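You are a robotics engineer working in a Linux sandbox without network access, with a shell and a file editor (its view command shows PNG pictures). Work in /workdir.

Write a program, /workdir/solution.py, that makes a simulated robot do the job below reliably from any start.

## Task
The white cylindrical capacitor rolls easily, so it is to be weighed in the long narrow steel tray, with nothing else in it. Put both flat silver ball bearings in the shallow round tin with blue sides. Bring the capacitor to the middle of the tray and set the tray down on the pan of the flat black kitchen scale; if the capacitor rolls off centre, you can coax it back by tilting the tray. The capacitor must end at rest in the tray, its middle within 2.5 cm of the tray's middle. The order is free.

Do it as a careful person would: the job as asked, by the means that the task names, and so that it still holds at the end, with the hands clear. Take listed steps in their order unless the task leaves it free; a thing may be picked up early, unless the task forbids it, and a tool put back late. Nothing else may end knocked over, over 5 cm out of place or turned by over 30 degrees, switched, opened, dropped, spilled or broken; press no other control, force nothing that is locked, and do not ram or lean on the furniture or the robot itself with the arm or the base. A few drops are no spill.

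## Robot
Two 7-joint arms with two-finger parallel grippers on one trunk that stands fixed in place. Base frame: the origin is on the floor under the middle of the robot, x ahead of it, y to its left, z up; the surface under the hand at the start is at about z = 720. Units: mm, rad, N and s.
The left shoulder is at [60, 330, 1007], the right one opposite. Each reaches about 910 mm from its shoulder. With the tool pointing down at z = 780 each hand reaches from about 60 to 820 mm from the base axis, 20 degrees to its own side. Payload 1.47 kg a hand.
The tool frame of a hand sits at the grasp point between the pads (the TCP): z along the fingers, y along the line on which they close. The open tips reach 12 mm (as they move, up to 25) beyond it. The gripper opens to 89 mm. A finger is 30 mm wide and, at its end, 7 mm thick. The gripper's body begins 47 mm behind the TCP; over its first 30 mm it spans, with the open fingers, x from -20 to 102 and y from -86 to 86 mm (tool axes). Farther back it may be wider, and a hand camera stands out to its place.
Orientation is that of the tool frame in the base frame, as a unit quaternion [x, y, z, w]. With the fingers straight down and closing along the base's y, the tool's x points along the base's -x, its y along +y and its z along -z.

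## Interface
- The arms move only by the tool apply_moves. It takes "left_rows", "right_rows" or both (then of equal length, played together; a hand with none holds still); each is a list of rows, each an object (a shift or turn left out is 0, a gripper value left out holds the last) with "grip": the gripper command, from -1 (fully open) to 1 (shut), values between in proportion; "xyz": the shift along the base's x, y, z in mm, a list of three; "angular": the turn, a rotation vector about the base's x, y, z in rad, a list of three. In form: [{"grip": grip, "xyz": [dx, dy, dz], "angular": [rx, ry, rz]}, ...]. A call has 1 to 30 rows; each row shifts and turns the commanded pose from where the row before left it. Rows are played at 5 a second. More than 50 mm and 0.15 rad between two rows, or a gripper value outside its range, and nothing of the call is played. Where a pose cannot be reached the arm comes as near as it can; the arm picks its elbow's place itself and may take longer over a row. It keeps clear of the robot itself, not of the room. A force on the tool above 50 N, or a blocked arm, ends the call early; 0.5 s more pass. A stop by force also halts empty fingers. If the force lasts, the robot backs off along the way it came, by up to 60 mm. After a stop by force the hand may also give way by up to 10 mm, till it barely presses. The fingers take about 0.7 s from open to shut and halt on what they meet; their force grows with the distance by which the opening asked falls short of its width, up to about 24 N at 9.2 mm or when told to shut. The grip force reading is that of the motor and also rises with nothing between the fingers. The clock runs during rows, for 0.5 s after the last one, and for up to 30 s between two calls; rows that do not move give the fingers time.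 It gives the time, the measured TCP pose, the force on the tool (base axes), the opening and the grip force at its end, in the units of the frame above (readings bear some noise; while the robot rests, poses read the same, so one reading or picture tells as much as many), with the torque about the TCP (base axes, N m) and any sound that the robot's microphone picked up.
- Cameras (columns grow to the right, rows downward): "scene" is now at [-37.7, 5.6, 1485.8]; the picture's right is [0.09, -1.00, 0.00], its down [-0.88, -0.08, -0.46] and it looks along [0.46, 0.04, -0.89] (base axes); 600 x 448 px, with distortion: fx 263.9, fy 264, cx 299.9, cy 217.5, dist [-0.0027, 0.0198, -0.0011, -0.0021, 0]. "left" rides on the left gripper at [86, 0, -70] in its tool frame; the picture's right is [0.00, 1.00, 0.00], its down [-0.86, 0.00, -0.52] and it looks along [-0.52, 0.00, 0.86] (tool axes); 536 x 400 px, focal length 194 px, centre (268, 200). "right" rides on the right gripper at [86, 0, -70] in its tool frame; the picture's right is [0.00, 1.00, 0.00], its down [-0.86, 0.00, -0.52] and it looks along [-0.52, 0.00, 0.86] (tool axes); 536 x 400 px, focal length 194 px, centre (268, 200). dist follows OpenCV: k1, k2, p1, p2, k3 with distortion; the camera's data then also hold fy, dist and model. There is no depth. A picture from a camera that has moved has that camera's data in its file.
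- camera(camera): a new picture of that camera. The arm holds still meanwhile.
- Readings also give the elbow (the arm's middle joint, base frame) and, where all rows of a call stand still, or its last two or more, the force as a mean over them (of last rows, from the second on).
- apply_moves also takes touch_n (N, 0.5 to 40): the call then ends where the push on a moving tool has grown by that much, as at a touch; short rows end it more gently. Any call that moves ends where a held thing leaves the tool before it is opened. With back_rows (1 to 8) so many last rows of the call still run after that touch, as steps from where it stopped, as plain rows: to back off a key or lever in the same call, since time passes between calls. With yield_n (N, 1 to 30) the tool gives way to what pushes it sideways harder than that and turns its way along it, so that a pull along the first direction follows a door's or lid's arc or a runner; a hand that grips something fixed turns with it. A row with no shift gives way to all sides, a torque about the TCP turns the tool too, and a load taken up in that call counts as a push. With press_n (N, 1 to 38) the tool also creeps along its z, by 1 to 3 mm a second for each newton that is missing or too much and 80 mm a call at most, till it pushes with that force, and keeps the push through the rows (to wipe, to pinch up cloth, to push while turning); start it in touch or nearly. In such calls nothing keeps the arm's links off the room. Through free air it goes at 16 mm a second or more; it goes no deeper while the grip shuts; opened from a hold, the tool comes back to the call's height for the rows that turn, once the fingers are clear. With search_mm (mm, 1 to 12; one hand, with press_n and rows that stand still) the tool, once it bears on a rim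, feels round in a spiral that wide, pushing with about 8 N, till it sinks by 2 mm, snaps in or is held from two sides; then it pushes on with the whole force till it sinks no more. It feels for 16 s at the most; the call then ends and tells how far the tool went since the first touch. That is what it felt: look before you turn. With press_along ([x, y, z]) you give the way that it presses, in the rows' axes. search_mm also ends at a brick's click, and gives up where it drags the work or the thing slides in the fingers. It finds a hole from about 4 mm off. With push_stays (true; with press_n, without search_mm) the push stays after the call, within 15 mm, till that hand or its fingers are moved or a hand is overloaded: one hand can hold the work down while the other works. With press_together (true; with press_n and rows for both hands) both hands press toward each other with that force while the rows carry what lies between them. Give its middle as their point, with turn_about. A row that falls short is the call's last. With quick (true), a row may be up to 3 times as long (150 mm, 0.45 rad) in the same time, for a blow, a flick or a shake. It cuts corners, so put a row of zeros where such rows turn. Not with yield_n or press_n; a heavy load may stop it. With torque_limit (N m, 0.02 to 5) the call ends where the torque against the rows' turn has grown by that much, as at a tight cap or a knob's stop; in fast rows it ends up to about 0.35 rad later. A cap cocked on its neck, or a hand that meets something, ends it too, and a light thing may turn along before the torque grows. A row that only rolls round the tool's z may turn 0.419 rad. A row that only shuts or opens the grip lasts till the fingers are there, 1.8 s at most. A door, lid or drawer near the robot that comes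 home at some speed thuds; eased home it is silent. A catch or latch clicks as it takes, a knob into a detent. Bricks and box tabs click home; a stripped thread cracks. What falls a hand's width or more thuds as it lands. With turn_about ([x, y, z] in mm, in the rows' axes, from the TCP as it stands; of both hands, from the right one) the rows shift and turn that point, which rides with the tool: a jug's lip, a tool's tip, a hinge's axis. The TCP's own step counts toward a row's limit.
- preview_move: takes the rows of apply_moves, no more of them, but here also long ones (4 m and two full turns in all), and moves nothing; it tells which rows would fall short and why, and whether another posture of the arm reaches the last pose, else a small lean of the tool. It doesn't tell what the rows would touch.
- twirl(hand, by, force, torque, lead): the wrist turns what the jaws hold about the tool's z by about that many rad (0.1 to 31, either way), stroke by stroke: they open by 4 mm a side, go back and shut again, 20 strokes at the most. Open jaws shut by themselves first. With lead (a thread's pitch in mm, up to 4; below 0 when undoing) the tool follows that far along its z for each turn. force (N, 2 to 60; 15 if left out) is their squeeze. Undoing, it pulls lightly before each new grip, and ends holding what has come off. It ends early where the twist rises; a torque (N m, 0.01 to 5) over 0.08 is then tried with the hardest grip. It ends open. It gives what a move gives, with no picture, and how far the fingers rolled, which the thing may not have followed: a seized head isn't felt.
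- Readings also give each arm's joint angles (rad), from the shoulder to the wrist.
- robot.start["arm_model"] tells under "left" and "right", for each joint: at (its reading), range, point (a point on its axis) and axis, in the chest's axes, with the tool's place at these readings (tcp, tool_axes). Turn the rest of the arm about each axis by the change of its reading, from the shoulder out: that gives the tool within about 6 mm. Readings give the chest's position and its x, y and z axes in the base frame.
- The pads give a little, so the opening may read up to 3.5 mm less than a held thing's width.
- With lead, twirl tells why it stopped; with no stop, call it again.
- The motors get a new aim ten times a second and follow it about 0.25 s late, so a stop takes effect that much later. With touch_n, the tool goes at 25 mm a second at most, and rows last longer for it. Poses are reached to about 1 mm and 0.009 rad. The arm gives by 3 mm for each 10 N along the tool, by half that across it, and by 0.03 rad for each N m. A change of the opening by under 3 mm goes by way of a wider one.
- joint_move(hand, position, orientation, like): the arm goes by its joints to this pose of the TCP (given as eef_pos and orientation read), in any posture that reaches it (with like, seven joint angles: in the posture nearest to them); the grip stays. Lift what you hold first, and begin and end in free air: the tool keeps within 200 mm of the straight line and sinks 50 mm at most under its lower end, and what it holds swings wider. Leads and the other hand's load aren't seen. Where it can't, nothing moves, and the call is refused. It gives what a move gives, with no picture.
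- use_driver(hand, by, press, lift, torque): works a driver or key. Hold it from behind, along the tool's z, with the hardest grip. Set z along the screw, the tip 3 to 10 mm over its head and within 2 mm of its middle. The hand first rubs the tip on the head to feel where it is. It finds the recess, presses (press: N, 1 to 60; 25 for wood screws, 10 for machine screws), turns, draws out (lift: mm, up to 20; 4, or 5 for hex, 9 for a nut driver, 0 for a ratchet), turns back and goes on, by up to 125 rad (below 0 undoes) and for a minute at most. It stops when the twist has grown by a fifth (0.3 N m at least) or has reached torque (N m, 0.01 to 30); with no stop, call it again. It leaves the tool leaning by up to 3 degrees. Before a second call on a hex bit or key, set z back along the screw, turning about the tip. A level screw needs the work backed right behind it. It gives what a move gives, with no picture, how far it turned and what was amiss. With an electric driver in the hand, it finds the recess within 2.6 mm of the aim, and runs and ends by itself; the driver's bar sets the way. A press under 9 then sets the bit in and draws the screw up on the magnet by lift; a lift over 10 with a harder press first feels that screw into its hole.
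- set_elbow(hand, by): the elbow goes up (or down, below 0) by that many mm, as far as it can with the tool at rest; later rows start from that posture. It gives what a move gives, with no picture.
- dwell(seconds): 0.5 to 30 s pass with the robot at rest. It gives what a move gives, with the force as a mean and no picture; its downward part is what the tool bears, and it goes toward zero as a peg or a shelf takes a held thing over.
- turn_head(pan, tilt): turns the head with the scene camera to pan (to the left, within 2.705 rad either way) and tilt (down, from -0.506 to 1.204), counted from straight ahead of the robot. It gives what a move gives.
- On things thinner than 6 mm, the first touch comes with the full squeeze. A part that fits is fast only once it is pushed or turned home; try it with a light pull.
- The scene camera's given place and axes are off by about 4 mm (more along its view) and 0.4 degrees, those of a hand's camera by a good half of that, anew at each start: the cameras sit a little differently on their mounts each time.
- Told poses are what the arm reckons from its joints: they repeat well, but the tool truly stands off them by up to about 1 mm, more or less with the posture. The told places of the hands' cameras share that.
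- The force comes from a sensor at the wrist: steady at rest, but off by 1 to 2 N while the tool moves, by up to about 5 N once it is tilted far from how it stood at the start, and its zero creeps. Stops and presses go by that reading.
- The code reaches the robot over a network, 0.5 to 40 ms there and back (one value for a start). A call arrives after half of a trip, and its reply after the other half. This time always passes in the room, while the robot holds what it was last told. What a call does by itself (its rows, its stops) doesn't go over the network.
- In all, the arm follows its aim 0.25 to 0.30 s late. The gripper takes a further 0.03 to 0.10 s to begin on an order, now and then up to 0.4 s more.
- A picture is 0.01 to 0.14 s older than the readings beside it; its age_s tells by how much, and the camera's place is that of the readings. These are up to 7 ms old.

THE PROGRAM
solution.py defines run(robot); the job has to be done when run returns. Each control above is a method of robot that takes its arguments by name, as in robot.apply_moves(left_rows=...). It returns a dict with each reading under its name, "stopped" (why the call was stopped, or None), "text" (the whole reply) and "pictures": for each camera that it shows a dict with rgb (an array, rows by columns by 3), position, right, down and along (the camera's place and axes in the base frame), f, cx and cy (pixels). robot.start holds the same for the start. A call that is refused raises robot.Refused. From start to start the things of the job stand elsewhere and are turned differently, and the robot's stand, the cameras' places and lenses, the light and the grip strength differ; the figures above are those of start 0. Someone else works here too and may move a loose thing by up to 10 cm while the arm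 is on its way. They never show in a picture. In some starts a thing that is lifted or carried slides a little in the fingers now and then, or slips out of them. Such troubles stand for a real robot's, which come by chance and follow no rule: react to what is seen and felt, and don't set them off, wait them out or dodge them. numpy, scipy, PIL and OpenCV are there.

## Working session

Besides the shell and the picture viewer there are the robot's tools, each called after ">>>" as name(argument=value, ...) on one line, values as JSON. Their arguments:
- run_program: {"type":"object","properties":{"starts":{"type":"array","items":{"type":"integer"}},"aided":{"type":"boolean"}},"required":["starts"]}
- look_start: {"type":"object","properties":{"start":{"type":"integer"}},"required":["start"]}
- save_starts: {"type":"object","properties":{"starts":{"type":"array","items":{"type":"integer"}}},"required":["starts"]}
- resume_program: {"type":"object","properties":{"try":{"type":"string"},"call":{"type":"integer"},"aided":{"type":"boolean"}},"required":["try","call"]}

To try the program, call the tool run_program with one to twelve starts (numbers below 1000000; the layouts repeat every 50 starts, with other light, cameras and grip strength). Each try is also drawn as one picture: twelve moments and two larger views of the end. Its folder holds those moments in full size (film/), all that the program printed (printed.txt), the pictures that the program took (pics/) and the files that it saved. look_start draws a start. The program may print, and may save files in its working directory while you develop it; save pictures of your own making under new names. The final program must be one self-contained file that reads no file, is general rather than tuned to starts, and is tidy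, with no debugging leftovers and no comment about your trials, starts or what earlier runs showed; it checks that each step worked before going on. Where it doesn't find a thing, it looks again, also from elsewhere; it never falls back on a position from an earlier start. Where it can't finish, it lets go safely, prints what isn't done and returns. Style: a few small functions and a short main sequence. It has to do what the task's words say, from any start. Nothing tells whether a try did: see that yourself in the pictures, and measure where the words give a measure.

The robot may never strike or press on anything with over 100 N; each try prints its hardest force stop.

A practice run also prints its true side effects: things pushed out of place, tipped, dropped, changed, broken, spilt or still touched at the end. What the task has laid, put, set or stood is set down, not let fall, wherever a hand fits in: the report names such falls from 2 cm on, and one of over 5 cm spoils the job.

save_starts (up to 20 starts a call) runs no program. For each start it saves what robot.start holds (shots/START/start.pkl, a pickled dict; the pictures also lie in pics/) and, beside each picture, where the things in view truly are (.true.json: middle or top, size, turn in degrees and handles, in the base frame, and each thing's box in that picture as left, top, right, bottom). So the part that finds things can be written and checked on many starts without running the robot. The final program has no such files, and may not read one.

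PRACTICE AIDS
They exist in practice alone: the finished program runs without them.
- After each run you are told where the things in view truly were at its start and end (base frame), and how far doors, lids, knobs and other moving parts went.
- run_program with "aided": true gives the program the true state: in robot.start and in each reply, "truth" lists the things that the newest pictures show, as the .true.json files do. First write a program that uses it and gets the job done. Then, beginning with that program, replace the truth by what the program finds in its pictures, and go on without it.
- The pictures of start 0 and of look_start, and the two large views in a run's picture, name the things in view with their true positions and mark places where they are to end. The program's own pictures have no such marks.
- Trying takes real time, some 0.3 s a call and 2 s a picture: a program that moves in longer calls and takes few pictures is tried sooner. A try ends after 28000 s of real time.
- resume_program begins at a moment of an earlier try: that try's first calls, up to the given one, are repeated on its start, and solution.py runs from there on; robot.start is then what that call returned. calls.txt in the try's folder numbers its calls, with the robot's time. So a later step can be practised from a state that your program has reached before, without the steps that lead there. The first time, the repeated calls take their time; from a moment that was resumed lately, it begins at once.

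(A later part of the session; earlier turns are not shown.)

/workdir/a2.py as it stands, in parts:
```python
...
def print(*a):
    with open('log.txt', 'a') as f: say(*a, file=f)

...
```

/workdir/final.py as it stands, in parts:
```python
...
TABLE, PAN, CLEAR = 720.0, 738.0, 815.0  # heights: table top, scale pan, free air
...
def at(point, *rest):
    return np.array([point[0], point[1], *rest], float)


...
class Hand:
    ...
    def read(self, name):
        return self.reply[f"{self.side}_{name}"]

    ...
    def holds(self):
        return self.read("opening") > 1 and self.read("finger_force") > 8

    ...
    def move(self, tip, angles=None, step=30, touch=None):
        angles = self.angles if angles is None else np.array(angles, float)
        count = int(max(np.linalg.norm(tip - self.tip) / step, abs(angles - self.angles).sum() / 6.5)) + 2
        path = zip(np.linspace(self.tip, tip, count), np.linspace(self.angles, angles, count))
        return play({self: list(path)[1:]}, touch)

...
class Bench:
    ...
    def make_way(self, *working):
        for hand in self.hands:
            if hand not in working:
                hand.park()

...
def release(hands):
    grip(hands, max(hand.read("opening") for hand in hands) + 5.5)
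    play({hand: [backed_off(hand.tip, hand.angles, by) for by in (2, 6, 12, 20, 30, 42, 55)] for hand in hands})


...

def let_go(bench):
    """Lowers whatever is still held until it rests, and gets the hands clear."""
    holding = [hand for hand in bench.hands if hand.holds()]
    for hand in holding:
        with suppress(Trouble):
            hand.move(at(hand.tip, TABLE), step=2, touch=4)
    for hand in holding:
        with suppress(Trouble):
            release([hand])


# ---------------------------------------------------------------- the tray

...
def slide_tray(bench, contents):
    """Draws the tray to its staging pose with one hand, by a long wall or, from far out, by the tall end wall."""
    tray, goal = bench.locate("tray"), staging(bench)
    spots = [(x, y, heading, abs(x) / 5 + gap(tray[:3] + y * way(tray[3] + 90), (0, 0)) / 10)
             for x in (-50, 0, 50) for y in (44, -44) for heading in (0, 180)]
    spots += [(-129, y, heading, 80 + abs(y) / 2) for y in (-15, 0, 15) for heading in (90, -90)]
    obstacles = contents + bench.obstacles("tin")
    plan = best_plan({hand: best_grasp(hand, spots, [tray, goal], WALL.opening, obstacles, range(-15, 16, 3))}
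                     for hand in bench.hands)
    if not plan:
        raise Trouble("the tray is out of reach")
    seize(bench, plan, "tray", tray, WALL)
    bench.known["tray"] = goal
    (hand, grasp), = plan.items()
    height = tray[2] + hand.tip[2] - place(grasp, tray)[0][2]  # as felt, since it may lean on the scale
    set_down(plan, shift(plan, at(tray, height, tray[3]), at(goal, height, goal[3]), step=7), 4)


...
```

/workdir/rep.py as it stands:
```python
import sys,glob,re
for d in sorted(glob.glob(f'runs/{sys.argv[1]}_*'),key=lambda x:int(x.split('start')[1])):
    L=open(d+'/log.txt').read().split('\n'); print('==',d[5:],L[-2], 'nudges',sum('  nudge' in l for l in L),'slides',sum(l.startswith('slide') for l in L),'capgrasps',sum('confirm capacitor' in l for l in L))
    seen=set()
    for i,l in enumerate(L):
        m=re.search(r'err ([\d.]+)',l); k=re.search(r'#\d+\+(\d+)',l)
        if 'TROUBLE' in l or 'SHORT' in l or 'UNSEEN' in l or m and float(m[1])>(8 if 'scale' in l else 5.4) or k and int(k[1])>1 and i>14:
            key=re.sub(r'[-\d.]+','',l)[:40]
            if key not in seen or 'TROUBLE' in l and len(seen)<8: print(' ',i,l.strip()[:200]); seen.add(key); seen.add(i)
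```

>>> run_program(starts=[204,216,222,225,226], aided=true)

```text
start 204: the program ran to its end; ended at 429 s after 267 calls; force stops 0; side effects: none; picture: runs/037_start204/film.png
truly, at the start (base frame, mm): ball bearing middle [761.0, 51.0, 727.0], turned 52.0 degrees; shallow liner tin middle [561.0, 91.0, 731.0], turned 92.0 degrees; ball bearing middle [723.0, 4.0, 727.0], turned 52.0 degrees; new fan capacitor middle [829.0, 151.0, 734.0], turned 52.0 degrees; steel iron tray top [773.0, 66.0, 722.0], turned 52.0 degrees; steel iron tray middle [773.0, 66.0, 727.0], turned 52.0 degrees; kitchen scale pan top [702.0, -220.0, 738.0], turned 90.0 degrees; steel varnish cup middle [535.0, -180.0, 751.0], turned 90.0 degrees; open varnish tin middle [535.0, -290.0, 763.0], turned 90.0 degrees; motor shell middle [320.0, -160.0, 734.0], turned 90.0 degrees; fan rotor middle [320.0, 219.0, 743.0], turned 90.0 degrees; insulation film square middle [507.0, 328.0, 720.0], its own corners [[522.0, 322.0, 720.0], [514.0, 343.0, 720.0], [492.0, 335.0, 720.0], [500.0, 313.0, 720.0]], 100% lying open; insulation film square middle [545.0, 320.0, 720.0], its own corners [[550.0, 304.0, 720.0], [561.0, 324.0, 720.0], [540.0, 336.0, 720.0], [529.0, 316.0, 720.0]], 100% lying open; insulation film square middle [507.0, 364.0, 720.0], its own corners [[523.0, 363.0, 720.0], [509.0, 381.0, 720.0], [490.0, 366.0, 720.0], [504.0, 348.0, 720.0]], 100% lying open; insulation film square middle [545.0, 356.0, 720.0], its own corners [[554.0, 342.0, 720.0], [559.0, 365.0, 720.0], [536.0, 370.0, 720.0], [531.0, 348.0, 720.0]], 100% lying open; rewound round stator middle [320.0, -20.0, 738.0], turned 90.0 degrees
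truly, at the end (base frame, mm): ball bearing middle [551.0, 75.0, 729.0], turned 118.0 degrees; shallow liner tin middle [562.0, 90.0, 731.0], turned 90.0 degrees; ball bearing middle [573.0, 104.0, 729.0], turned -73.0 degrees; new fan capacitor middle [699.0, -218.0, 753.0], turned 100.0 degrees; steel iron tray top [701.0, -218.0, 740.0], turned 101.0 degrees; steel iron tray middle [701.0, -218.0, 745.0], turned 101.0 degrees; kitchen scale pan top [702.0, -220.0, 738.0], turned 90.0 degrees; open varnish tin middle [535.0, -290.0, 763.0], turned 90.0 degrees; insulation film square middle [545.0, 392.0, 720.0], its own corners [[558.0, 382.0, 720.0], [556.0, 405.0, 720.0], [532.0, 403.0, 720.0], [534.0, 380.0, 720.0]], 100% lying open; insulation film square middle [545.0, 356.0, 720.0], its own corners [[554.0, 342.0, 720.0], [559.0, 365.0, 720.0], [536.0, 370.0, 720.0], [531.0, 348.0, 720.0]], 100% lying open; insulation film square middle [507.0, 400.0, 720.0], its own corners [[523.0, 403.0, 720.0], [504.0, 417.0, 720.0], [491.0, 397.0, 720.0], [509.0, 384.0, 720.0]], 100% lying open; insulation film square middle [507.0, 364.0, 720.0], its own corners [[523.0, 363.0, 720.0], [509.0, 381.0, 720.0], [490.0, 366.0, 720.0], [504.0, 348.0, 720.0]], 100% lying open; insulation film square middle [545.0, 320.0, 720.0], its own corners [[550.0, 304.0, 720.0], [561.0, 324.0, 720.0], [540.0, 336.0, 720.0], [529.0, 316.0, 720.0]], 100% lying open; insulation film square middle [507.0, 328.0, 720.0], its own corners [[522.0, 322.0, 720.0], [514.0, 343.0, 720.0], [492.0, 335.0, 720.0], [500.0, 313.0, 720.0]], 100% lying open; bearing cup middle [615.0, 528.0, 728.0], turned 90.0 degrees; pressboard terminal plate middle [710.0, -420.0, 722.0], turned 90.0 degrees
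truly, parts that move: kitchen scale tare button slides from 0 (shut) to 2 (open) mm: -0 at the start, -0 to -0 on the way, -0 at the end; vice jaw slides from 0 (shut) to 80 (open) mm: 0 at the start, 0 to 0 on the way, 0 at the end
Done.

start 216: the program ran to its end; ended at 403 s after 252 calls; force stops 0; side effects: none; picture: runs/037_start216/film.png
truly, at the start (base frame, mm): ball bearing middle [786.0, 68.0, 727.0], turned 51.0 degrees; shallow liner tin middle [606.0, 106.0, 731.0], turned -120.0 degrees; ball bearing middle [748.0, 21.0, 727.0], turned 51.0 degrees; new fan capacitor middle [856.0, 167.0, 734.0], turned 51.0 degrees; steel iron tray top [799.0, 83.0, 722.0], turned 51.0 degrees; steel iron tray middle [799.0, 83.0, 727.0], turned 51.0 degrees; kitchen scale pan top [752.0, -220.0, 738.0], turned 90.0 degrees; fan rotor middle [370.0, 219.0, 743.0], turned 90.0 degrees; motor shell middle [370.0, -160.0, 734.0], turned 90.0 degrees; rewound round stator middle [370.0, -20.0, 738.0], turned 90.0 degrees; steel varnish cup middle [585.0, -180.0, 751.0], turned 90.0 degrees; fibre slot wedge middle [558.0, 189.0, 721.0], turned 104.0 degrees; wiping rag middle [584.0, -27.0, 723.0], its own corners [[645.0, -91.0, 723.0], [634.0, 38.0, 723.0], [526.0, 35.0, 724.0], [537.0, -94.0, 723.0]], 100% lying open; open varnish tin middle [585.0, -290.0, 763.0], turned 90.0 degrees; insulation film square middle [557.0, 328.0, 720.0], its own corners [[572.0, 322.0, 720.0], [564.0, 343.0, 720.0], [542.0, 334.0, 720.0], [550.0, 313.0, 720.0]], 100% lying open; insulation film square middle [595.0, 320.0, 720.0], its own corners [[600.0, 304.0, 720.0], [611.0, 324.0, 720.0], [590.0, 336.0, 720.0], [579.0, 316.0, 720.0]], 100%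 lying open
truly, at the end (base frame, mm): ball bearing middle [593.0, 88.0, 729.0], turned 126.0 degrees; shallow liner tin middle [604.0, 104.0, 731.0], turned -120.0 degrees; ball bearing middle [615.0, 116.0, 729.0], turned -48.0 degrees; new fan capacitor middle [751.0, -218.0, 753.0], turned 109.0 degrees; steel iron tray top [751.0, -218.0, 740.0], turned 109.0 degrees; steel iron tray middle [751.0, -218.0, 745.0], turned 109.0 degrees; kitchen scale pan top [752.0, -220.0, 738.0], turned 90.0 degrees; open varnish tin middle [585.0, -290.0, 763.0], turned 90.0 degrees; insulation film square middle [595.0, 392.0, 720.0], its own corners [[608.0, 381.0, 720.0], [606.0, 404.0, 720.0], [582.0, 403.0, 720.0], [584.0, 380.0, 720.0]], 100% lying open; insulation film square middle [557.0, 400.0, 720.0], its own corners [[573.0, 403.0, 720.0], [554.0, 416.0, 720.0], [541.0, 397.0, 720.0], [560.0, 384.0, 720.0]], 100% lying open; insulation film square middle [595.0, 356.0, 720.0], its own corners [[604.0, 342.0, 720.0], [609.0, 365.0, 720.0], [586.0, 370.0, 720.0], [581.0, 348.0, 720.0]], 100% lying open; insulation film square middle [557.0, 364.0, 720.0], its own corners [[574.0, 362.0, 720.0], [559.0, 380.0, 720.0], [540.0, 366.0, 720.0], [555.0, 348.0, 720.0]], 100% lying open; insulation film square middle [557.0, 328.0, 720.0], its own corners [[572.0, 322.0, 720.0], [564.0, 343.0, 720.0], [542.0, 334.0, 720.0], [550.0, 313.0, 720.0]], 100% lying open; insulation film square middle [595.0, 320.0, 720.0], its own corners [[600.0, 304.0, 720.0], [611.0, 324.0, 720.0], [590.0, 336.0, 720.0], [579.0, 316.0, 720.0]], 100% lying open; bearing cup middle [665.0, 528.0, 728.0], turned 90.0 degrees; pressboard terminal plate middle [760.0, -420.0, 722.0], turned 90.0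 degrees
truly, parts that move: kitchen scale tare button slides from 0 (shut) to 2 (open) mm: -0 at the start, -0 to -0 on the way, -0 at the end; vice jaw slides from 0 (shut) to 80 (open) mm: 0 at the start, 0 to 0 on the way, 0 at the end
Done.

start 222: the program ran to its end; ended at 378 s after 226 calls; force stops 0; side effects: none; picture: runs/037_start222/film.png
truly, at the start (base frame, mm): ball bearing middle [770.0, -29.0, 727.0], turned 91.0 degrees; shallow liner tin middle [655.0, 28.0, 731.0], turned 166.0 degrees; ball bearing middle [772.0, -89.0, 727.0], turned 91.0 degrees; new fan capacitor middle [759.0, 92.0, 734.0], turned 91.0 degrees; steel iron tray top [770.0, -9.0, 722.0], turned 91.0 degrees; steel iron tray middle [770.0, -9.0, 727.0], turned 91.0 degrees; kitchen scale pan top [702.0, -270.0, 738.0], turned 90.0 degrees; steel varnish cup middle [535.0, -230.0, 751.0], turned 90.0 degrees; fan rotor middle [320.0, 169.0, 743.0], turned 90.0 degrees; open varnish tin middle [535.0, -340.0, 763.0], turned 90.0 degrees; fibre slot wedge middle [508.0, 139.0, 721.0], turned 104.0 degrees; fibre slot wedge middle [527.0, 135.0, 721.0], turned 96.0 degrees; wiping rag middle [534.0, -77.0, 723.0], its own corners [[595.0, -140.0, 723.0], [584.0, -12.0, 723.0], [476.0, -15.0, 724.0], [487.0, -143.0, 723.0]], 100% lying open; motor shell middle [320.0, -210.0, 734.0], turned 90.0 degrees; fibre slot wedge middle [546.0, 139.0, 721.0], turned 88.0 degrees; insulation film square middle [507.0, 278.0, 720.0], its own corners [[522.0, 272.0, 720.0], [514.0, 293.0, 720.0], [492.0, 285.0, 720.0], [500.0, 263.0, 720.0]], 100% lying open
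truly, at the end (base frame, mm): ball bearing middle [662.0, 7.0, 729.0], turned 166.0 degrees; shallow liner tin middle [656.0, 25.0, 731.0], turned 167.0 degrees; ball bearing middle [649.0, 42.0, 729.0], turned 8.0 degrees; new fan capacitor middle [707.0, -268.0, 753.0], turned 100.0 degrees; steel iron tray top [702.0, -269.0, 740.0], turned 100.0 degrees; steel iron tray middle [702.0, -269.0, 745.0], turned 100.0 degrees; kitchen scale pan top [702.0, -270.0, 738.0], turned 90.0 degrees; open varnish tin middle [535.0, -340.0, 763.0], turned 90.0 degrees; bearing cup middle [615.0, 478.0, 728.0], turned 90.0 degrees; insulation film square middle [545.0, 342.0, 720.0], its own corners [[558.0, 332.0, 720.0], [556.0, 355.0, 720.0], [532.0, 353.0, 720.0], [534.0, 330.0, 720.0]], 100% lying open; insulation film square middle [507.0, 350.0, 720.0], its own corners [[523.0, 353.0, 720.0], [504.0, 367.0, 720.0], [491.0, 347.0, 720.0], [509.0, 334.0, 720.0]], 100% lying open; insulation film square middle [545.0, 306.0, 720.0], its own corners [[554.0, 292.0, 720.0], [559.0, 315.0, 720.0], [536.0, 320.0, 720.0], [531.0, 298.0, 720.0]], 100% lying open; insulation film square middle [507.0, 314.0, 720.0], its own corners [[523.0, 313.0, 720.0], [509.0, 331.0, 720.0], [490.0, 316.0, 720.0], [505.0, 298.0, 720.0]], 100% lying open; small motor rotor middle [731.0, 404.0, 740.0], turned 152.0 degrees; wooden tool handle middle [647.0, 536.0, 733.0], turned -168.0 degrees; pressboard terminal plate middle [710.0, -470.0, 722.0], turned 90.0 degrees
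truly, parts that move: kitchen scale tare button slides from 0 (shut) to 2 (open) mm: -0 at the start, -0 to -0 on the way, -0 at the end
Done.

start 225: the program ran to its end; ended at 568 s after 344 calls; force stops 0; side effects: none; picture: runs/037_start225/film.png
truly, at the start (base frame, mm): ball bearing middle [789.0, -17.0, 727.0], turned 91.0 degrees; shallow liner tin middle [581.0, 46.0, 731.0], turned -95.0 degrees; ball bearing middle [791.0, -77.0, 727.0], turned 91.0 degrees; new fan capacitor middle [778.0, 104.0, 734.0], turned 91.0 degrees; steel iron tray top [789.0, 3.0, 722.0], turned 91.0 degrees; steel iron tray middle [789.0, 3.0, 727.0], turned 91.0 degrees; kitchen scale pan top [702.0, -270.0, 738.0], turned 90.0 degrees; steel varnish cup middle [535.0, -230.0, 751.0], turned 90.0 degrees; open varnish tin middle [535.0, -340.0, 763.0], turned 90.0 degrees; insulation film square middle [545.0, 270.0, 720.0], its own corners [[550.0, 254.0, 720.0], [561.0, 274.0, 720.0], [540.0, 286.0, 720.0], [529.0, 266.0, 720.0]], 100% lying open; insulation film square middle [507.0, 278.0, 720.0], its own corners [[522.0, 272.0, 720.0], [514.0, 293.0, 720.0], [492.0, 285.0, 720.0], [500.0, 263.0, 720.0]], 100% lying open; insulation film square middle [545.0, 306.0, 720.0], its own corners [[554.0, 292.0, 720.0], [559.0, 315.0, 720.0], [536.0, 320.0, 720.0], [531.0, 298.0, 720.0]], 100% lying open; fibre slot wedge middle [546.0, 139.0, 721.0], turned 88.0 degrees; fibre slot wedge middle [565.0, 135.0, 721.0], turned 80.0 degrees; fibre slot wedge middle [527.0, 135.0, 721.0], turned 96.0 degrees; fibre slot wedge middle [508.0, 139.0, 721.0], turned 104.0 degrees
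truly, at the end (base frame, mm): ball bearing middle [591.0, 28.0, 729.0], turned 174.0 degrees; shallow liner tin middle [582.0, 45.0, 731.0], turned -95.0 degrees; ball bearing middle [574.0, 61.0, 729.0], turned 16.0 degrees; new fan capacitor middle [704.0, -266.0, 752.0], turned 100.0 degrees; steel iron tray top [704.0, -266.0, 740.0], turned 100.0 degrees; steel iron tray middle [704.0, -266.0, 745.0], turned 100.0 degrees; kitchen scale pan top [702.0, -270.0, 738.0], turned 90.0 degrees; open varnish tin middle [535.0, -340.0, 763.0], turned 90.0 degrees; bearing cup middle [615.0, 478.0, 728.0], turned 90.0 degrees; insulation film square middle [545.0, 342.0, 720.0], its own corners [[558.0, 332.0, 720.0], [556.0, 355.0, 720.0], [532.0, 353.0, 720.0], [534.0, 330.0, 720.0]], 100% lying open; insulation film square middle [507.0, 350.0, 720.0], its own corners [[523.0, 353.0, 720.0], [504.0, 367.0, 720.0], [491.0, 347.0, 720.0], [509.0, 334.0, 720.0]], 100% lying open; insulation film square middle [545.0, 306.0, 720.0], its own corners [[554.0, 292.0, 720.0], [559.0, 315.0, 720.0], [536.0, 320.0, 720.0], [531.0, 298.0, 720.0]], 100% lying open; insulation film square middle [507.0, 314.0, 720.0], its own corners [[523.0, 313.0, 720.0], [509.0, 331.0, 720.0], [490.0, 316.0, 720.0], [505.0, 298.0, 720.0]], 100% lying open; small motor rotor middle [731.0, 404.0, 740.0], turned 152.0 degrees; wooden tool handle middle [647.0, 536.0, 733.0], turned -168.0 degrees; purple slot pick middle [577.0, 551.0, 730.0], turned -175.0 degrees
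truly, parts that move: kitchen scale tare button slides from 0 (shut) to 2 (open) mm: -0 at the start, -0 to 0.4 on the way, -0 at the end
tray_on_scale: the fingers lost their hold
tray_on_scale: the fingers lost their hold
Done.

start 226: the program ran to its end; ended at 575 s after 359 calls; force stops 0; side effects: none; picture: runs/037_start226/film.png
truly, at the start (base frame, mm): ball bearing middle [791.0, 26.0, 727.0], turned 86.0 degrees; shallow liner tin middle [535.0, 60.0, 731.0], turned 90.0 degrees; ball bearing middle [786.0, -33.0, 727.0], turned 86.0 degrees; new fan capacitor middle [791.0, 148.0, 734.0], turned 86.0 degrees; steel iron tray top [792.0, 46.0, 722.0], turned 86.0 degrees; steel iron tray middle [792.0, 46.0, 727.0], turned 86.0 degrees; kitchen scale pan top [702.0, -270.0, 738.0], turned 90.0 degrees; steel varnish cup middle [535.0, -230.0, 751.0], turned 90.0 degrees; motor shell middle [320.0, -210.0, 734.0], turned 90.0 degrees; fan rotor middle [320.0, 169.0, 743.0], turned 90.0 degrees; fibre slot wedge middle [508.0, 139.0, 721.0], turned 104.0 degrees; open varnish tin middle [535.0, -340.0, 763.0], turned 90.0 degrees; rewound round stator middle [320.0, -70.0, 738.0], turned 90.0 degrees; wiping rag middle [534.0, -77.0, 723.0], its own corners [[595.0, -140.0, 723.0], [584.0, -12.0, 723.0], [476.0, -15.0, 724.0], [487.0, -143.0, 723.0]], 100% lying open; insulation film square middle [507.0, 278.0, 720.0], its own corners [[522.0, 272.0, 720.0], [514.0, 293.0, 720.0], [492.0, 285.0, 720.0], [500.0, 263.0, 720.0]], 100% lying open; insulation film square middle [545.0, 270.0, 720.0], its own corners [[550.0, 254.0, 720.0], [561.0, 274.0, 720.0], [540.0, 286.0, 720.0], [529.0, 266.0, 720.0]], 100% lying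 open
truly, at the end (base frame, mm): ball bearing middle [521.0, 45.0, 729.0], turned 149.0 degrees; shallow liner tin middle [534.0, 59.0, 731.0], turned 90.0 degrees; ball bearing middle [547.0, 73.0, 729.0], turned -19.0 degrees; new fan capacitor middle [706.0, -273.0, 753.0], turned 101.0 degrees; steel iron tray top [706.0, -271.0, 740.0], turned 101.0 degrees; steel iron tray middle [706.0, -271.0, 745.0], turned 101.0 degrees; kitchen scale pan top [702.0, -270.0, 738.0], turned 90.0 degrees; open varnish tin middle [535.0, -340.0, 763.0], turned 90.0 degrees; bearing cup middle [615.0, 478.0, 728.0], turned 90.0 degrees; insulation film square middle [545.0, 342.0, 720.0], its own corners [[558.0, 332.0, 720.0], [556.0, 355.0, 720.0], [532.0, 353.0, 720.0], [534.0, 330.0, 720.0]], 100% lying open; insulation film square middle [507.0, 350.0, 720.0], its own corners [[523.0, 353.0, 720.0], [504.0, 367.0, 720.0], [491.0, 347.0, 720.0], [509.0, 334.0, 720.0]], 100% lying open; insulation film square middle [545.0, 306.0, 720.0], its own corners [[554.0, 292.0, 720.0], [559.0, 315.0, 720.0], [536.0, 320.0, 720.0], [531.0, 298.0, 720.0]], 100% lying open; insulation film square middle [507.0, 314.0, 720.0], its own corners [[523.0, 313.0, 720.0], [509.0, 331.0, 720.0], [490.0, 316.0, 720.0], [505.0, 298.0, 720.0]], 100% lying open; small motor rotor middle [731.0, 404.0, 740.0], turned 152.0 degrees; wooden tool handle middle [647.0, 536.0, 733.0], turned -168.0 degrees; pressboard terminal plate middle [710.0, -470.0, 722.0], turned 90.0 degrees
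truly, parts that move: kitchen scale tare button slides from 0 (shut) to 2 (open) mm: -0 at the start, -0 to -0 on the way, -0 at the end; vice jaw slides from 0 (shut) to 80 (open) mm: 0 at the start, 0 to 0 on the way, 0 at the end
tray_on_scale: stopped in row 5 (right hand): the held thing left the tool; the commanded pose is now the measured one
tray_on_scale: the tray is no longer where it was
tray_on_scale: the tray is no longer where it was
Done.
```

```bash
cd /workdir && python3 rep.py 037; for d in runs/037_*; do echo $d; grep -A7 '^slide_tray' $d/log.txt | grep -v 'search\|confirm' | cut -c1-200; done
```

```text
== 037_start204 cpu 42 pictures 62 nudges 2 slides 1 capgrasps 2
== 037_start216 cpu 41 pictures 60 nudges 2 slides 1 capgrasps 1
== 037_start222 cpu 34 pictures 54 nudges 2 slides 0 capgrasps 1
== 037_start225 cpu 56 pictures 76 nudges 2 slides 1 capgrasps 2
  57 TROUBLE tray_on_scale Trouble('the fingers lost their hold')
  64 search tray #45+1 [765.6,-100,729,93.8] err 8.0
  67 confirm tray #47 [768.6,-102.5,729,93.8] err 11.1
  80 TROUBLE tray_on_scale Trouble('the fingers lost their hold')
== 037_start226 cpu 64 pictures 82 nudges 2 slides 3 capgrasps 4
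  57 TROUBLE tray_on_scale Trouble('stopped in row 5 (right hand): the held thing left the tool; the commanded pose is now the measured o
  64 search tray #43+1 [741,-168.3,729,95.7] err 13.3
  70 TROUBLE seize Trouble('the tray is no longer where it was')
  81 TROUBLE seize Trouble('the tray is no longer where it was')
  91 confirm tray #54 UNSEEN
runs/037_start204
slide_tray t=266
  seize right [-129,0,3] [-38,-0,-0] cost 83 dz -0.3 w 1.9 f 23.0 q [0.5, 1.1, -0.1]
  release right [681.3,-56.9,722.7] w 1.9 fz 0.2
tray_on_scale t=292
      true 41 {'capacitor': '[681,73,735,89,0]', 'tray': '[681,73,727,90,0]'}
runs/037_start216
slide_tray t=262
  seize right [-129,-1,5] [-39,3,3] cost 92 dz -1.8 w 2.4 f 25.1 q [0.5, 1.2, -0.2]
  release right [729.7,-57.2,721.5] w 2.4 fz 2.7
tray_on_scale t=290
      true 42 {'capacitor': '[726,73,735,89,0]', 'tray': '[732,73,727,89,0]'}
runs/037_start222
runs/037_start225
slide_tray t=343
  seize right [0,44,3] [94,-0,-0] cost 77 dz 3.4 w 1.9 f 24.5 q [0.3, 1.1, 0.1]
  release right [649.6,23.7,724.1] w 1.9 fz 0.1
tray_on_scale t=378
      true 48 {'capacitor': '[724,31,734,90,0]', 'tray': '[694,32,727,90,0]'}
runs/037_start226
slide_tray t=324
      true 46 {'capacitor': '[744,-137,747,90,0]', 'tray': '[737,-152,741,91,6]'}
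  TROUBLE seize Trouble('the tray is no longer where it was')
let_go t=334
tray_on_scale t=334
      true 47 {'capacitor': '[738,-135,747,88,0]'}
--
slide_tray t=342
      true 49 {'capacitor': '[723,-133,747,88,0]'}
      true 50 {'capacitor': '[728,-131,747,88,0]', 'tray': '[738,-148,741,90,6]'}
  TROUBLE seize Trouble('the tray is no longer where it was')
let_go t=352
tray_on_scale t=352
--
slide_tray t=360
      true 53 {'capacitor': '[729,-128,746,89,0]'}
      true 54 {'capacitor': '[720,-125,746,89,0]', 'tray': '[738,-144,740,90,6]'}
  seize right [0,44,3] [90,-0,0] cost 75 dz 16.6 w 2.1 f 16.9 q [0.0, 0.9, 0.4]
  release right [640.2,20.9,724.3] w 2.1 fz 0.0
tray_on_scale t=390
```

```bash
cd /workdir && sed -n 44,110p runs/037_start225/log.txt | cut -c1-220; echo ======; sed -n 50,100p runs/037_start226/log.txt | cut -c1-220
```

```text
    search capacitor #34+1 [778,100.5,720,92] err 3.5
    confirm capacitor #35 [777.1,102.5,720,92] err 1.7
  seize left [-0,-6,10] [2,27,0] cost 43 dz 1.4 w 52.0 f 28.0 q [0.4, 1.0, -0.1]
  release left [795.2,0.4,732.4] w 52.0 fz 0.4
tray_on_scale t=268
      true 36 {'capacitor': '[785,1,735,91,0]'}
    search scale #36+1 [702.5,-267,720,0] err 3.0
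    search tray #37+1 [789,1.5,720,91.5] err 1.5
capacitor_in_middle t=282
    search tray #38+1 [788.5,1,720,91.5] err 2.1
    search capacitor #39+1 [784.5,-1,720,91] err 2.1
    search capacitor #40+1 [784.5,-1,720,91] err 2.1
    confirm tray #42 [788.5,2,720,91.5] err 1.1
  seize left [105,44,8] [-88,18,0] cost 22 dz 0.3 w 1.9 f 24.6 q [-0.0, 1.2, 0.5]; right [-129,-3,6] [1,12,-0] cost 13 dz 0.1 w 1.9 f 24.5 q [0.3, 1.2, -0.1]
  TROUBLE tray_on_scale Trouble('the fingers lost their hold')
let_go t=323
  release right [773.5,-218.5,757.8] w 2.9 fz -2.9
tray_on_scale t=327
      true 43 {'capacitor': '[766,-93,745,93,0]', 'tray': '[765,-92,738,93,5]'}
    search scale #43+1 [702.5,-267,720,0] err 3.0
    search tray #44+1 [764.6,-96,738,92.8] err 4.0
    search tray #45+1 [765.6,-100,729,93.8] err 8.0
slide_tray t=343
    search tray #46+1 [765.6,-99.5,729,93.8] err 7.5
    confirm tray #47 [768.6,-102.5,729,93.8] err 11.1
  seize right [0,44,3] [94,-0,-0] cost 77 dz 3.4 w 1.9 f 24.5 q [0.3, 1.1, 0.1]
  release right [649.6,23.7,724.1] w 1.9 fz 0.1
tray_on_scale t=378
      true 48 {'capacitor': '[724,31,734,90,0]', 'tray': '[694,32,727,90,0]'}
    search scale #48+1 [702,-266.5,720,0] err 3.5
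    search tray #49+1 [693,30,720,90] err 2.2
capacitor_in_middle t=389
    search tray #50+1 [693,30.5,720,90] err 1.8
    search capacitor #51+1 [724.5,29.5,720,90] err 1.6
    search capacitor #52+1 [725,29.5,720,90] err 1.8
    confirm tray #54 [693,31.5,720,90] err 1.1
  seize left [105,44,8] [-90,18,-0] cost 22 dz 0.4 w 1.9 f 24.8 q [-0.2, 0.8, 0.6]; right [-129,0,3] [0,-0,-0] cost 1 dz 0.0 w 1.9 f 24.5 q [0.4, 1.0, -0.1]
  TROUBLE tray_on_scale Trouble('the fingers lost their hold')
let_go t=424
  release right [692.3,-98.7,754] w 2.9 fz -3.1
tray_on_scale t=428
      true 55 {'capacitor': '[723,27,735,90,0]', 'tray': '[694,27,727,90,0]'}
    search scale #55+1 [702.5,-267,720,0] err 3.0
    search tray #56+1 [693,24.5,720,90] err 2.7
capacitor_in_middle t=442
    search tray #57+1 [693,24.5,720,89.5] err 2.7
    search capacitor #58+1 [724.5,25.5,720,90] err 2.1
    search capacitor #59+1 [724,25,720,90] err 2.2
    confirm tray #61 [692.5,25.5,720,89.5] err 2.1
  seize left [105,44,8] [-90,18,0] cost 22 dz 0.4 w 1.9 f 24.7 q [-0.2, 0.8, 0.6]; right [-129,0,3] [-0,-0,0] cost 1 dz 0.1 w 1.9 f 24.9 q [0.4, 1.0, -0.1]
  release left [642.1,-171.6,746.2] w 1.9 fz -1.7; right [725.8,-392.5,741.1] w 1.9 fz 0.3
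tray_on_scale t=505
      true 62 {'capacitor': '[734,-260,753,100,0]', 'tray': '[704,-266,745,100,0]'}
    search scale #62+1 [702,-267.5,720,0] err 2.5
    search tray #63+1 [704.5,-265,738,100] err 1.1
capacitor_in_middle t=514
    search tray #64+1 [705,-265,738,100] err 1.4
    search capacitor #65+1 [736.3,-258.2,738,100.5] err 2.9
    confirm capacitor #66 [734.6,-258.8,738,100.5] err 1.4
  seize right [-0,8,3] [10,0,-0] cost 36 dz 0.8 w 52.0 f 27.8 q [0.1, 0.9, -0.0]
  release right [696.9,-266.2,741.7] w 52.0 fz 0.5
capacitor_in_middle t=538
      true 67 {'capacitor': '[704,-266,752,100,0]'}
    search tray #67+1 [705,-265,738,100] err 1.4
    search capacitor #68+1 [705,-264.3,738,100.4] err 2.0
    search capacitor #69+1 [704.9,-264.2,738,100.4] err 2.0
bearings_in_tin t=545
======
    search scale #35+1 [703.5,-268,720,0] err 2.5
    search tray #36+1 [790.5,47,720,86] err 1.8
capacitor_in_middle t=251
    search tray #37+1 [791,47,720,86] err 1.4
    search capacitor #38+1 [792.1,49,720,85.7] err 1.4
    search capacitor #39+1 [791.6,47.7,720,86.2] err 1.5
    confirm tray #41 [792,47.5,720,86] err 1.5
  seize left [105,44,8] [-94,18,0] cost 22 dz -1.0 w 2.1 f 16.6 q [-0.1, 1.2, 0.4]; right [-129,-4,7] [-4,15,0] cost 16 dz -0.1 w 2.1 f 16.7 q [0.4, 1.2, -0.1]
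  TROUBLE tray_on_scale Trouble('stopped in row 5 (right hand): the held thing left the tool; the commanded pose is now the measured o
let_go t=303
  release left [681.6,-56.2,736.2] w 2.1 fz -0.7
tray_on_scale t=310
      true 42 {'capacitor': '[764,-145,748,94,0]', 'tray': '[736,-156,742,94,6]'}
    search scale #42+1 [704.5,-269,720,0] err 2.7
      true 43 {'capacitor': '[757,-143,748,93,0]'}
    search tray #43+1 [741,-168.3,729,95.7] err 13.3
      true 44 {'capacitor': '[763,-141,748,92,0]'}
    search tray #44+1 [739,-168.8,720,92.7] err 14.1
slide_tray t=324
    search tray #45+1 [739,-168.8,720,92.2] err 14.9
      true 46 {'capacitor': '[744,-137,747,90,0]', 'tray': '[737,-152,741,91,6]'}
  TROUBLE seize Trouble('the tray is no longer where it was')
let_go t=334
tray_on_scale t=334
      true 47 {'capacitor': '[738,-135,747,88,0]'}
    search scale #47+1 [704,-269,720,0] err 2.2
      true 48 {'capacitor': '[730,-134,747,88,0]'}
    search tray #48+1 [740,-164.8,720,89.7] err 14.9
slide_tray t=342
      true 49 {'capacitor': '[723,-133,747,88,0]'}
    search tray #49+1 [740,-162.8,720,89.7] err 13.0
      true 50 {'capacitor': '[728,-131,747,88,0]', 'tray': '[738,-148,741,90,6]'}
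  TROUBLE seize Trouble('the tray is no longer where it was')
let_go t=352
tray_on_scale t=352
    search scale #51+1 [703.5,-269,720,0] err 1.8
      true 52 {'capacitor': '[732,-129,746,89,0]'}
    search tray #52+1 [739.5,-156.8,720,89.7] err 10.9
slide_tray t=360
      true 53 {'capacitor': '[729,-128,746,89,0]'}
    search tray #53+1 [740,-159.8,720,89.7] err 13.9
      true 54 {'capacitor': '[720,-125,746,89,0]', 'tray': '[738,-144,740,90,6]'}
    confirm tray #54 UNSEEN
  seize right [0,44,3] [90,-0,0] cost 75 dz 16.6 w 2.1 f 16.9 q [0.0, 0.9, 0.4]
  release right [640.2,20.9,724.3] w 2.1 fz 0.0
tray_on_scale t=390
      true 55 {'capacitor': '[704,58,735,90,0]', 'tray': '[684,38,727,90,0]'}
    search scale #55+1 [704.5,-269.5,720,0] err 2.5
    search tray #56+1 [682,37.5,720,89.5] err 2.1
capacitor_in_middle t=402
    search tray #57+1 [683,39,720,90] err 1.4
```

```bash
cd /workdir && awk '{print}' runs/037_start225/calls.txt | grep -n "" | sed -n 1,3p | cut -c1-250; grep -E " (32[0-9]|42[2-9])\.[0-9] ?s" runs/037_start225/calls.txt | cut -c1-330
```

```text
1:1 0.9 s apply_moves
2:2 4.3 s joint_move
3:3 5.2 s apply_moves
184 320.3 s apply_moves
185 321.9 s apply_moves
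186 323.4 s apply_moves
187 324.1 s apply_moves
188 325.3 s apply_moves
189 327.2 s apply_moves
190 328.6 s apply_moves
242 423.6 s apply_moves
243 424.4 s apply_moves
244 425.7 s apply_moves
245 427.6 s apply_moves
246 428.9 s apply_moves
```

```bash
cd /workdir && cat > solution.py <<'E'
def run(robot):
    print(robot.start["stopped"], robot.start["left_opening"], robot.start["right_opening"])
    for i in range(3):
        r = robot.apply_moves(right_rows=[{"xyz": [0, 0, -2]}] * 18, touch_n=4)
        print(r["time_s"], r["stopped"], r["right_eef_pos"], r["right_wrist_force"], r["right_opening"])
        if r["stopped"] and "as much as" in r["stopped"] and r["right_eef_pos"][2] < 755: break
E
```

```text
(no output)
```

>>> resume_program(try="037_start225", call=242)

```text
start 225: the program ran to its end; ended at 429 s after 2 calls; force stops 0; side effects: iron tray is still touched; picture: runs/038_start225/film.png
truly, at the start (base frame, mm): ball bearing middle [789.0, -17.0, 727.0], turned 91.0 degrees; shallow liner tin middle [581.0, 46.0, 731.0], turned -95.0 degrees; ball bearing middle [791.0, -77.0, 727.0], turned 91.0 degrees; new fan capacitor middle [778.0, 104.0, 734.0], turned 91.0 degrees; steel iron tray top [789.0, 3.0, 722.0], turned 91.0 degrees; steel iron tray middle [789.0, 3.0, 727.0], turned 91.0 degrees; kitchen scale pan top [702.0, -270.0, 738.0], turned 90.0 degrees; steel varnish cup middle [535.0, -230.0, 751.0], turned 90.0 degrees; open varnish tin middle [535.0, -340.0, 763.0], turned 90.0 degrees; insulation film square middle [545.0, 270.0, 720.0], its own corners [[550.0, 254.0, 720.0], [561.0, 274.0, 720.0], [540.0, 286.0, 720.0], [529.0, 266.0, 720.0]], 100% lying open; insulation film square middle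 [507.0, 278.0, 720.0], its own corners [[522.0, 272.0, 720.0], [514.0, 293.0, 720.0], [492.0, 285.0, 720.0], [500.0, 263.0, 720.0]], 100% lying open; insulation film square middle [545.0, 306.0, 720.0], its own corners [[554.0, 292.0, 720.0], [559.0, 315.0, 720.0], [536.0, 320.0, 720.0], [531.0, 298.0, 720.0]], 100% lying open; fibre slot wedge middle [546.0, 139.0, 721.0], turned 88.0 degrees; fibre slot wedge middle [565.0, 135.0, 721.0], turned 80.0 degrees; fibre slot wedge middle [527.0, 135.0, 721.0], turned 96.0 degrees; fibre slot wedge middle [508.0, 139.0, 721.0], turned 104.0 degrees
truly, at the end (base frame, mm): ball bearing middle [591.0, 28.0, 729.0], turned 174.0 degrees; shallow liner tin middle [582.0, 45.0, 731.0], turned -95.0 degrees; ball bearing middle [574.0, 61.0, 729.0], turned 16.0 degrees; new fan capacitor middle [724.0, 29.0, 735.0], turned 90.0 degrees; steel iron tray top [694.0, 29.0, 722.0], turned 90.0 degrees; steel iron tray middle [694.0, 29.0, 727.0], turned 90.0 degrees; kitchen scale pan top [702.0, -270.0, 738.0], turned 90.0 degrees; fibre slot wedge middle [565.0, 135.0, 721.0], turned 80.0 degrees; fibre slot wedge middle [546.0, 139.0, 721.0], turned 88.0 degrees; fibre slot wedge middle [527.0, 135.0, 721.0], turned 96.0 degrees; fibre slot wedge middle [508.0, 139.0, 721.0], turned 104.0 degrees; kitchen scale tare button middle [806.0, -215.0, 739.0], slid to -0.0 (shut 0.0, open 2.0); wiping rag middle [534.0, -77.0, 723.0], its own corners [[595.0, -140.0, 723.0], [584.0, -12.0, 723.0], [476.0, -15.0, 724.0], [487.0, -143.0, 723.0]], 100% lying open; kitchen scale middle [720.0, -270.0, 729.0], turned 90.0 degrees; insulation film square middle [545.0, 270.0, 720.0], its own corners [[550.0, 254.0, 720.0], [561.0,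 274.0, 720.0], [540.0, 286.0, 720.0], [529.0, 266.0, 720.0]], 100% lying open; insulation film square middle [545.0, 306.0, 720.0], its own corners [[554.0, 292.0, 720.0], [559.0, 315.0, 720.0], [536.0, 320.0, 720.0], [531.0, 298.0, 720.0]], 100% lying open
truly, parts that move: kitchen scale tare button slides from 0 (shut) to 2 (open) mm: -0 at the start, -0 to 0.4 on the way, -0 at the end
None 0.0 2.9
424.4 stopped in row 2 (left hand): the held thing left the tool; the commanded pose is now the measured one [692.2, -98.2, 779.1] [-0.1, 0.3, -3.1] 2.9
428.9 stopped in row 18 (right hand): the force on the tool changed by as much as was asked; the commanded pose now lies on the row's line, as far along as the tool got [692.6, -98.8, 748.3] [-0.5, -0.5, -2.2] 1.9
```

```bash
cd /workdir && python3 - <<'E'
s=open('final.py').read()
old=s[s.index('def let_go(bench):'):s.index('# ---------------------------------------------------------------- the tray')]
new='''def lower(hand):
    """Lowers what the hand holds until it rests; a slip in the other hand may cut the first go short."""
    for _ in range(2):
        with suppress(Trouble):
            return hand.holds() and hand.move(at(hand.tip, TABLE), step=2, touch=4)


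def let_go(bench):
    """Sets down whatever is still held, and gets the hands clear."""
    holding = [hand for hand in bench.hands if hand.holds()]
    for hand in holding:
        lower(hand)
    for hand in holding:
        with suppress(Trouble):
            release([hand])


'''
s=s.replace(old,new).replace("heading, 80 + abs(y) / 2)","heading, 95 + abs(y) / 2)")
open('final.py','w').write(s)
E
diff final_v4.py final.py; cat final.py dbg.py > solution.py
```

```text
480a481,487
> def lower(hand):
>     """Lowers what the hand holds until it rests; a slip in the other hand may cut the first go short."""
>     for _ in range(2):
>         with suppress(Trouble):
>             return hand.holds() and hand.move(at(hand.tip, TABLE), step=2, touch=4)
> 
> 
482c489
<     """Lowers whatever is still held until it rests, and gets the hands clear."""
---
>     """Sets down whatever is still held, and gets the hands clear."""
485,486c492
<         with suppress(Trouble):
<             hand.move(at(hand.tip, TABLE), step=2, touch=4)
---
>         lower(hand)
502c508
<     """Draws the tray to its staging pose with one hand, by a long wall."""
---
>     """Draws the tray to its staging pose with one hand, by a long wall or, from far out, by the tall end wall."""
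505a512
>     spots += [(-129, y, heading, 95 + abs(y) / 2) for y in (-15, 0, 15) for heading in (90, -90)]
507c514
<     plan = best_plan({hand: best_grasp(hand, spots, [tray, goal], WALL.opening, obstacles, range(-9, 10, 3))}
---
>     plan = best_plan({hand: best_grasp(hand, spots, [tray, goal], WALL.opening, obstacles, range(-15, 16, 3))}
```

>>> run_program(starts=[225,133], aided=true)

```text
start 225: the program ran to its end; ended at 409 s after 250 calls; force stops 0; side effects: none; picture: runs/039_start225/film.png
truly, at the start (base frame, mm): ball bearing middle [789.0, -17.0, 727.0], turned 91.0 degrees; shallow liner tin middle [581.0, 46.0, 731.0], turned -95.0 degrees; ball bearing middle [791.0, -77.0, 727.0], turned 91.0 degrees; new fan capacitor middle [778.0, 104.0, 734.0], turned 91.0 degrees; steel iron tray top [789.0, 3.0, 722.0], turned 91.0 degrees; steel iron tray middle [789.0, 3.0, 727.0], turned 91.0 degrees; kitchen scale pan top [702.0, -270.0, 738.0], turned 90.0 degrees; steel varnish cup middle [535.0, -230.0, 751.0], turned 90.0 degrees; open varnish tin middle [535.0, -340.0, 763.0], turned 90.0 degrees; insulation film square middle [545.0, 270.0, 720.0], its own corners [[550.0, 254.0, 720.0], [561.0, 274.0, 720.0], [540.0, 286.0, 720.0], [529.0, 266.0, 720.0]], 100% lying open; insulation film square middle [507.0, 278.0, 720.0], its own corners [[522.0, 272.0, 720.0], [514.0, 293.0, 720.0], [492.0, 285.0, 720.0], [500.0, 263.0, 720.0]], 100% lying open; insulation film square middle [545.0, 306.0, 720.0], its own corners [[554.0, 292.0, 720.0], [559.0, 315.0, 720.0], [536.0, 320.0, 720.0], [531.0, 298.0, 720.0]], 100% lying open; fibre slot wedge middle [546.0, 139.0, 721.0], turned 88.0 degrees; fibre slot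 wedge middle [565.0, 135.0, 721.0], turned 80.0 degrees; fibre slot wedge middle [527.0, 135.0, 721.0], turned 96.0 degrees; fibre slot wedge middle [508.0, 139.0, 721.0], turned 104.0 degrees
truly, at the end (base frame, mm): ball bearing middle [590.0, 25.0, 729.0], turned 172.0 degrees; shallow liner tin middle [582.0, 42.0, 731.0], turned -95.0 degrees; ball bearing middle [575.0, 59.0, 729.0], turned 13.0 degrees; new fan capacitor middle [702.0, -267.0, 752.0], turned 100.0 degrees; steel iron tray top [702.0, -268.0, 740.0], turned 100.0 degrees; steel iron tray middle [702.0, -268.0, 745.0], turned 100.0 degrees; kitchen scale pan top [702.0, -270.0, 738.0], turned 90.0 degrees; open varnish tin middle [535.0, -340.0, 763.0], turned 90.0 degrees; bearing cup middle [615.0, 478.0, 728.0], turned 90.0 degrees; insulation film square middle [545.0, 342.0, 720.0], its own corners [[558.0, 332.0, 720.0], [556.0, 355.0, 720.0], [532.0, 353.0, 720.0], [534.0, 330.0, 720.0]], 100% lying open; insulation film square middle [507.0, 350.0, 720.0], its own corners [[523.0, 353.0, 720.0], [504.0, 367.0, 720.0], [491.0, 347.0, 720.0], [509.0, 334.0, 720.0]], 100% lying open; insulation film square middle [545.0, 306.0, 720.0], its own corners [[554.0, 292.0, 720.0], [559.0, 315.0, 720.0], [536.0, 320.0, 720.0], [531.0, 298.0, 720.0]], 100% lying open; insulation film square middle [507.0, 314.0, 720.0], its own corners [[523.0, 313.0, 720.0], [509.0, 331.0, 720.0], [490.0, 316.0, 720.0], [505.0, 298.0, 720.0]], 100% lying open; small motor rotor middle [731.0, 404.0, 740.0], turned 152.0 degrees; wooden tool handle middle [647.0, 536.0, 733.0], turned -168.0 degrees; purple slot pick middle [577.0, 551.0, 730.0], turned -175.0 degrees
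truly, parts that move: kitchen scale tare button slides from 0 (shut) to 2 (open) mm: -0 at the start, -0 to -0 on the way, -0 at the end
Done.

start 133: the program ran to its end; ended at 415 s after 256 calls; force stops 0; side effects: none; picture: runs/039_start133/film.png
truly, at the start (base frame, mm): ball bearing middle [837.0, 39.0, 727.0], turned 84.0 degrees; shallow liner tin middle [687.0, 128.0, 731.0], turned -50.0 degrees; ball bearing middle [831.0, -20.0, 727.0], turned 84.0 degrees; new fan capacitor middle [841.0, 161.0, 734.0], turned 84.0 degrees; steel iron tray top [839.0, 59.0, 722.0], turned 84.0 degrees; steel iron tray middle [839.0, 59.0, 727.0], turned 84.0 degrees; kitchen scale pan top [752.0, -220.0, 738.0], turned 90.0 degrees; steel varnish cup middle [585.0, -180.0, 751.0], turned 90.0 degrees; open varnish tin middle [585.0, -290.0, 763.0], turned 90.0 degrees; kitchen scale middle [770.0, -220.0, 729.0], turned 90.0 degrees; wiping rag middle [584.0, -27.0, 723.0], its own corners [[645.0, -90.0, 723.0], [634.0, 38.0, 723.0], [526.0, 35.0, 724.0], [537.0, -93.0, 723.0]], 100% lying open; fan rotor middle [370.0, 219.0, 743.0], turned 90.0 degrees; motor shell middle [370.0, -160.0, 734.0], turned 90.0 degrees; kitchen scale tare button middle [856.0, -165.0, 739.0], slid to -0.0 (shut 0.0, open 2.0); pressboard terminal plate middle [760.0, -420.0, 722.0], turned 90.0 degrees; fibre slot wedge middle [558.0, 189.0, 721.0], turned 104.0 degrees
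truly, at the end (base frame, mm): ball bearing middle [679.0, 108.0, 729.0], turned 166.0 degrees; shallow liner tin middle [686.0, 125.0, 731.0], turned -49.0 degrees; ball bearing middle [693.0, 141.0, 729.0], turned 9.0 degrees; new fan capacitor middle [755.0, -213.0, 753.0], turned 108.0 degrees; steel iron tray top [752.0, -215.0, 740.0], turned 109.0 degrees; steel iron tray middle [752.0, -215.0, 745.0], turned 109.0 degrees; kitchen scale pan top [752.0, -220.0, 738.0], turned 90.0 degrees; open varnish tin middle [585.0, -290.0, 763.0], turned 90.0 degrees; insulation film square middle [595.0, 392.0, 720.0], its own corners [[608.0, 382.0, 720.0], [606.0, 405.0, 720.0], [582.0, 403.0, 720.0], [584.0, 380.0, 720.0]], 100% lying open; insulation film square middle [557.0, 400.0, 720.0], its own corners [[573.0, 403.0, 720.0], [554.0, 417.0, 720.0], [541.0, 397.0, 720.0], [559.0, 384.0, 720.0]], 100% lying open; insulation film square middle [595.0, 356.0, 720.0], its own corners [[604.0, 342.0, 720.0], [609.0, 365.0, 720.0], [586.0, 370.0, 720.0], [581.0, 348.0, 720.0]], 100% lying open; insulation film square middle [557.0, 364.0, 720.0], its own corners [[573.0, 363.0, 720.0], [559.0, 381.0, 720.0], [540.0, 366.0, 720.0], [554.0, 348.0, 720.0]], 100% lying open; insulation film square middle [557.0, 328.0, 720.0], its own corners [[572.0, 322.0, 720.0], [564.0, 343.0, 720.0], [542.0, 335.0, 720.0], [550.0, 313.0, 720.0]], 100% lying open; insulation film square middle [595.0, 320.0, 720.0], its own corners [[600.0, 304.0, 720.0], [611.0, 324.0, 720.0], [590.0, 336.0, 720.0], [579.0, 316.0, 720.0]], 100% lying open; bearing cup middle [665.0, 528.0, 728.0], turned 90.0 degrees; pressboard terminal plate middle [760.0, -420.0, 722.0], turned 90.0 degrees
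truly, parts that move: kitchen scale tare button slides from 0 (shut) to 2 (open) mm: -0 at the start, -0 to -0 on the way, -0 at the end; vice jaw slides from 0 (shut) to 80 (open) mm: 0 at the start, 0 to 0 on the way, 0 at the end
Done.
```

```bash
cd /workdir && python3 rep.py 039; for d in runs/039_*; do echo $d; grep -A4 '^let_go\|^slide_tray' $d/log.txt | grep -v 'search\|confirm' | cut -c1-200; done
```

```text
== 039_start133 cpu 46 pictures 62 nudges 2 slides 1 capgrasps 2
== 039_start225 cpu 41 pictures 57 nudges 2 slides 0 capgrasps 2
runs/039_start133
slide_tray t=153
  seize left [-3,45,10] [-96,9,15] cost 123 dz -2.9 w 3.5 f 25.9 q [0.3, 1.2, 0.1]
  release left [746.8,71.7,726.1] w 3.5 fz 2.5
runs/039_start225
```

```bash
cd /workdir && cat final.py > solution.py && cat >> solution.py <<'E'

_run = run
def run(robot):
    bench = Bench(robot)
    _rel = release
    def rel(hs):
        print("release at", [h.tip.round(1) for h in hs]); _rel(hs)
    globals()["release"] = rel
    let_go(bench)
    bench.make_way()
E
```

```text
(no output)
```

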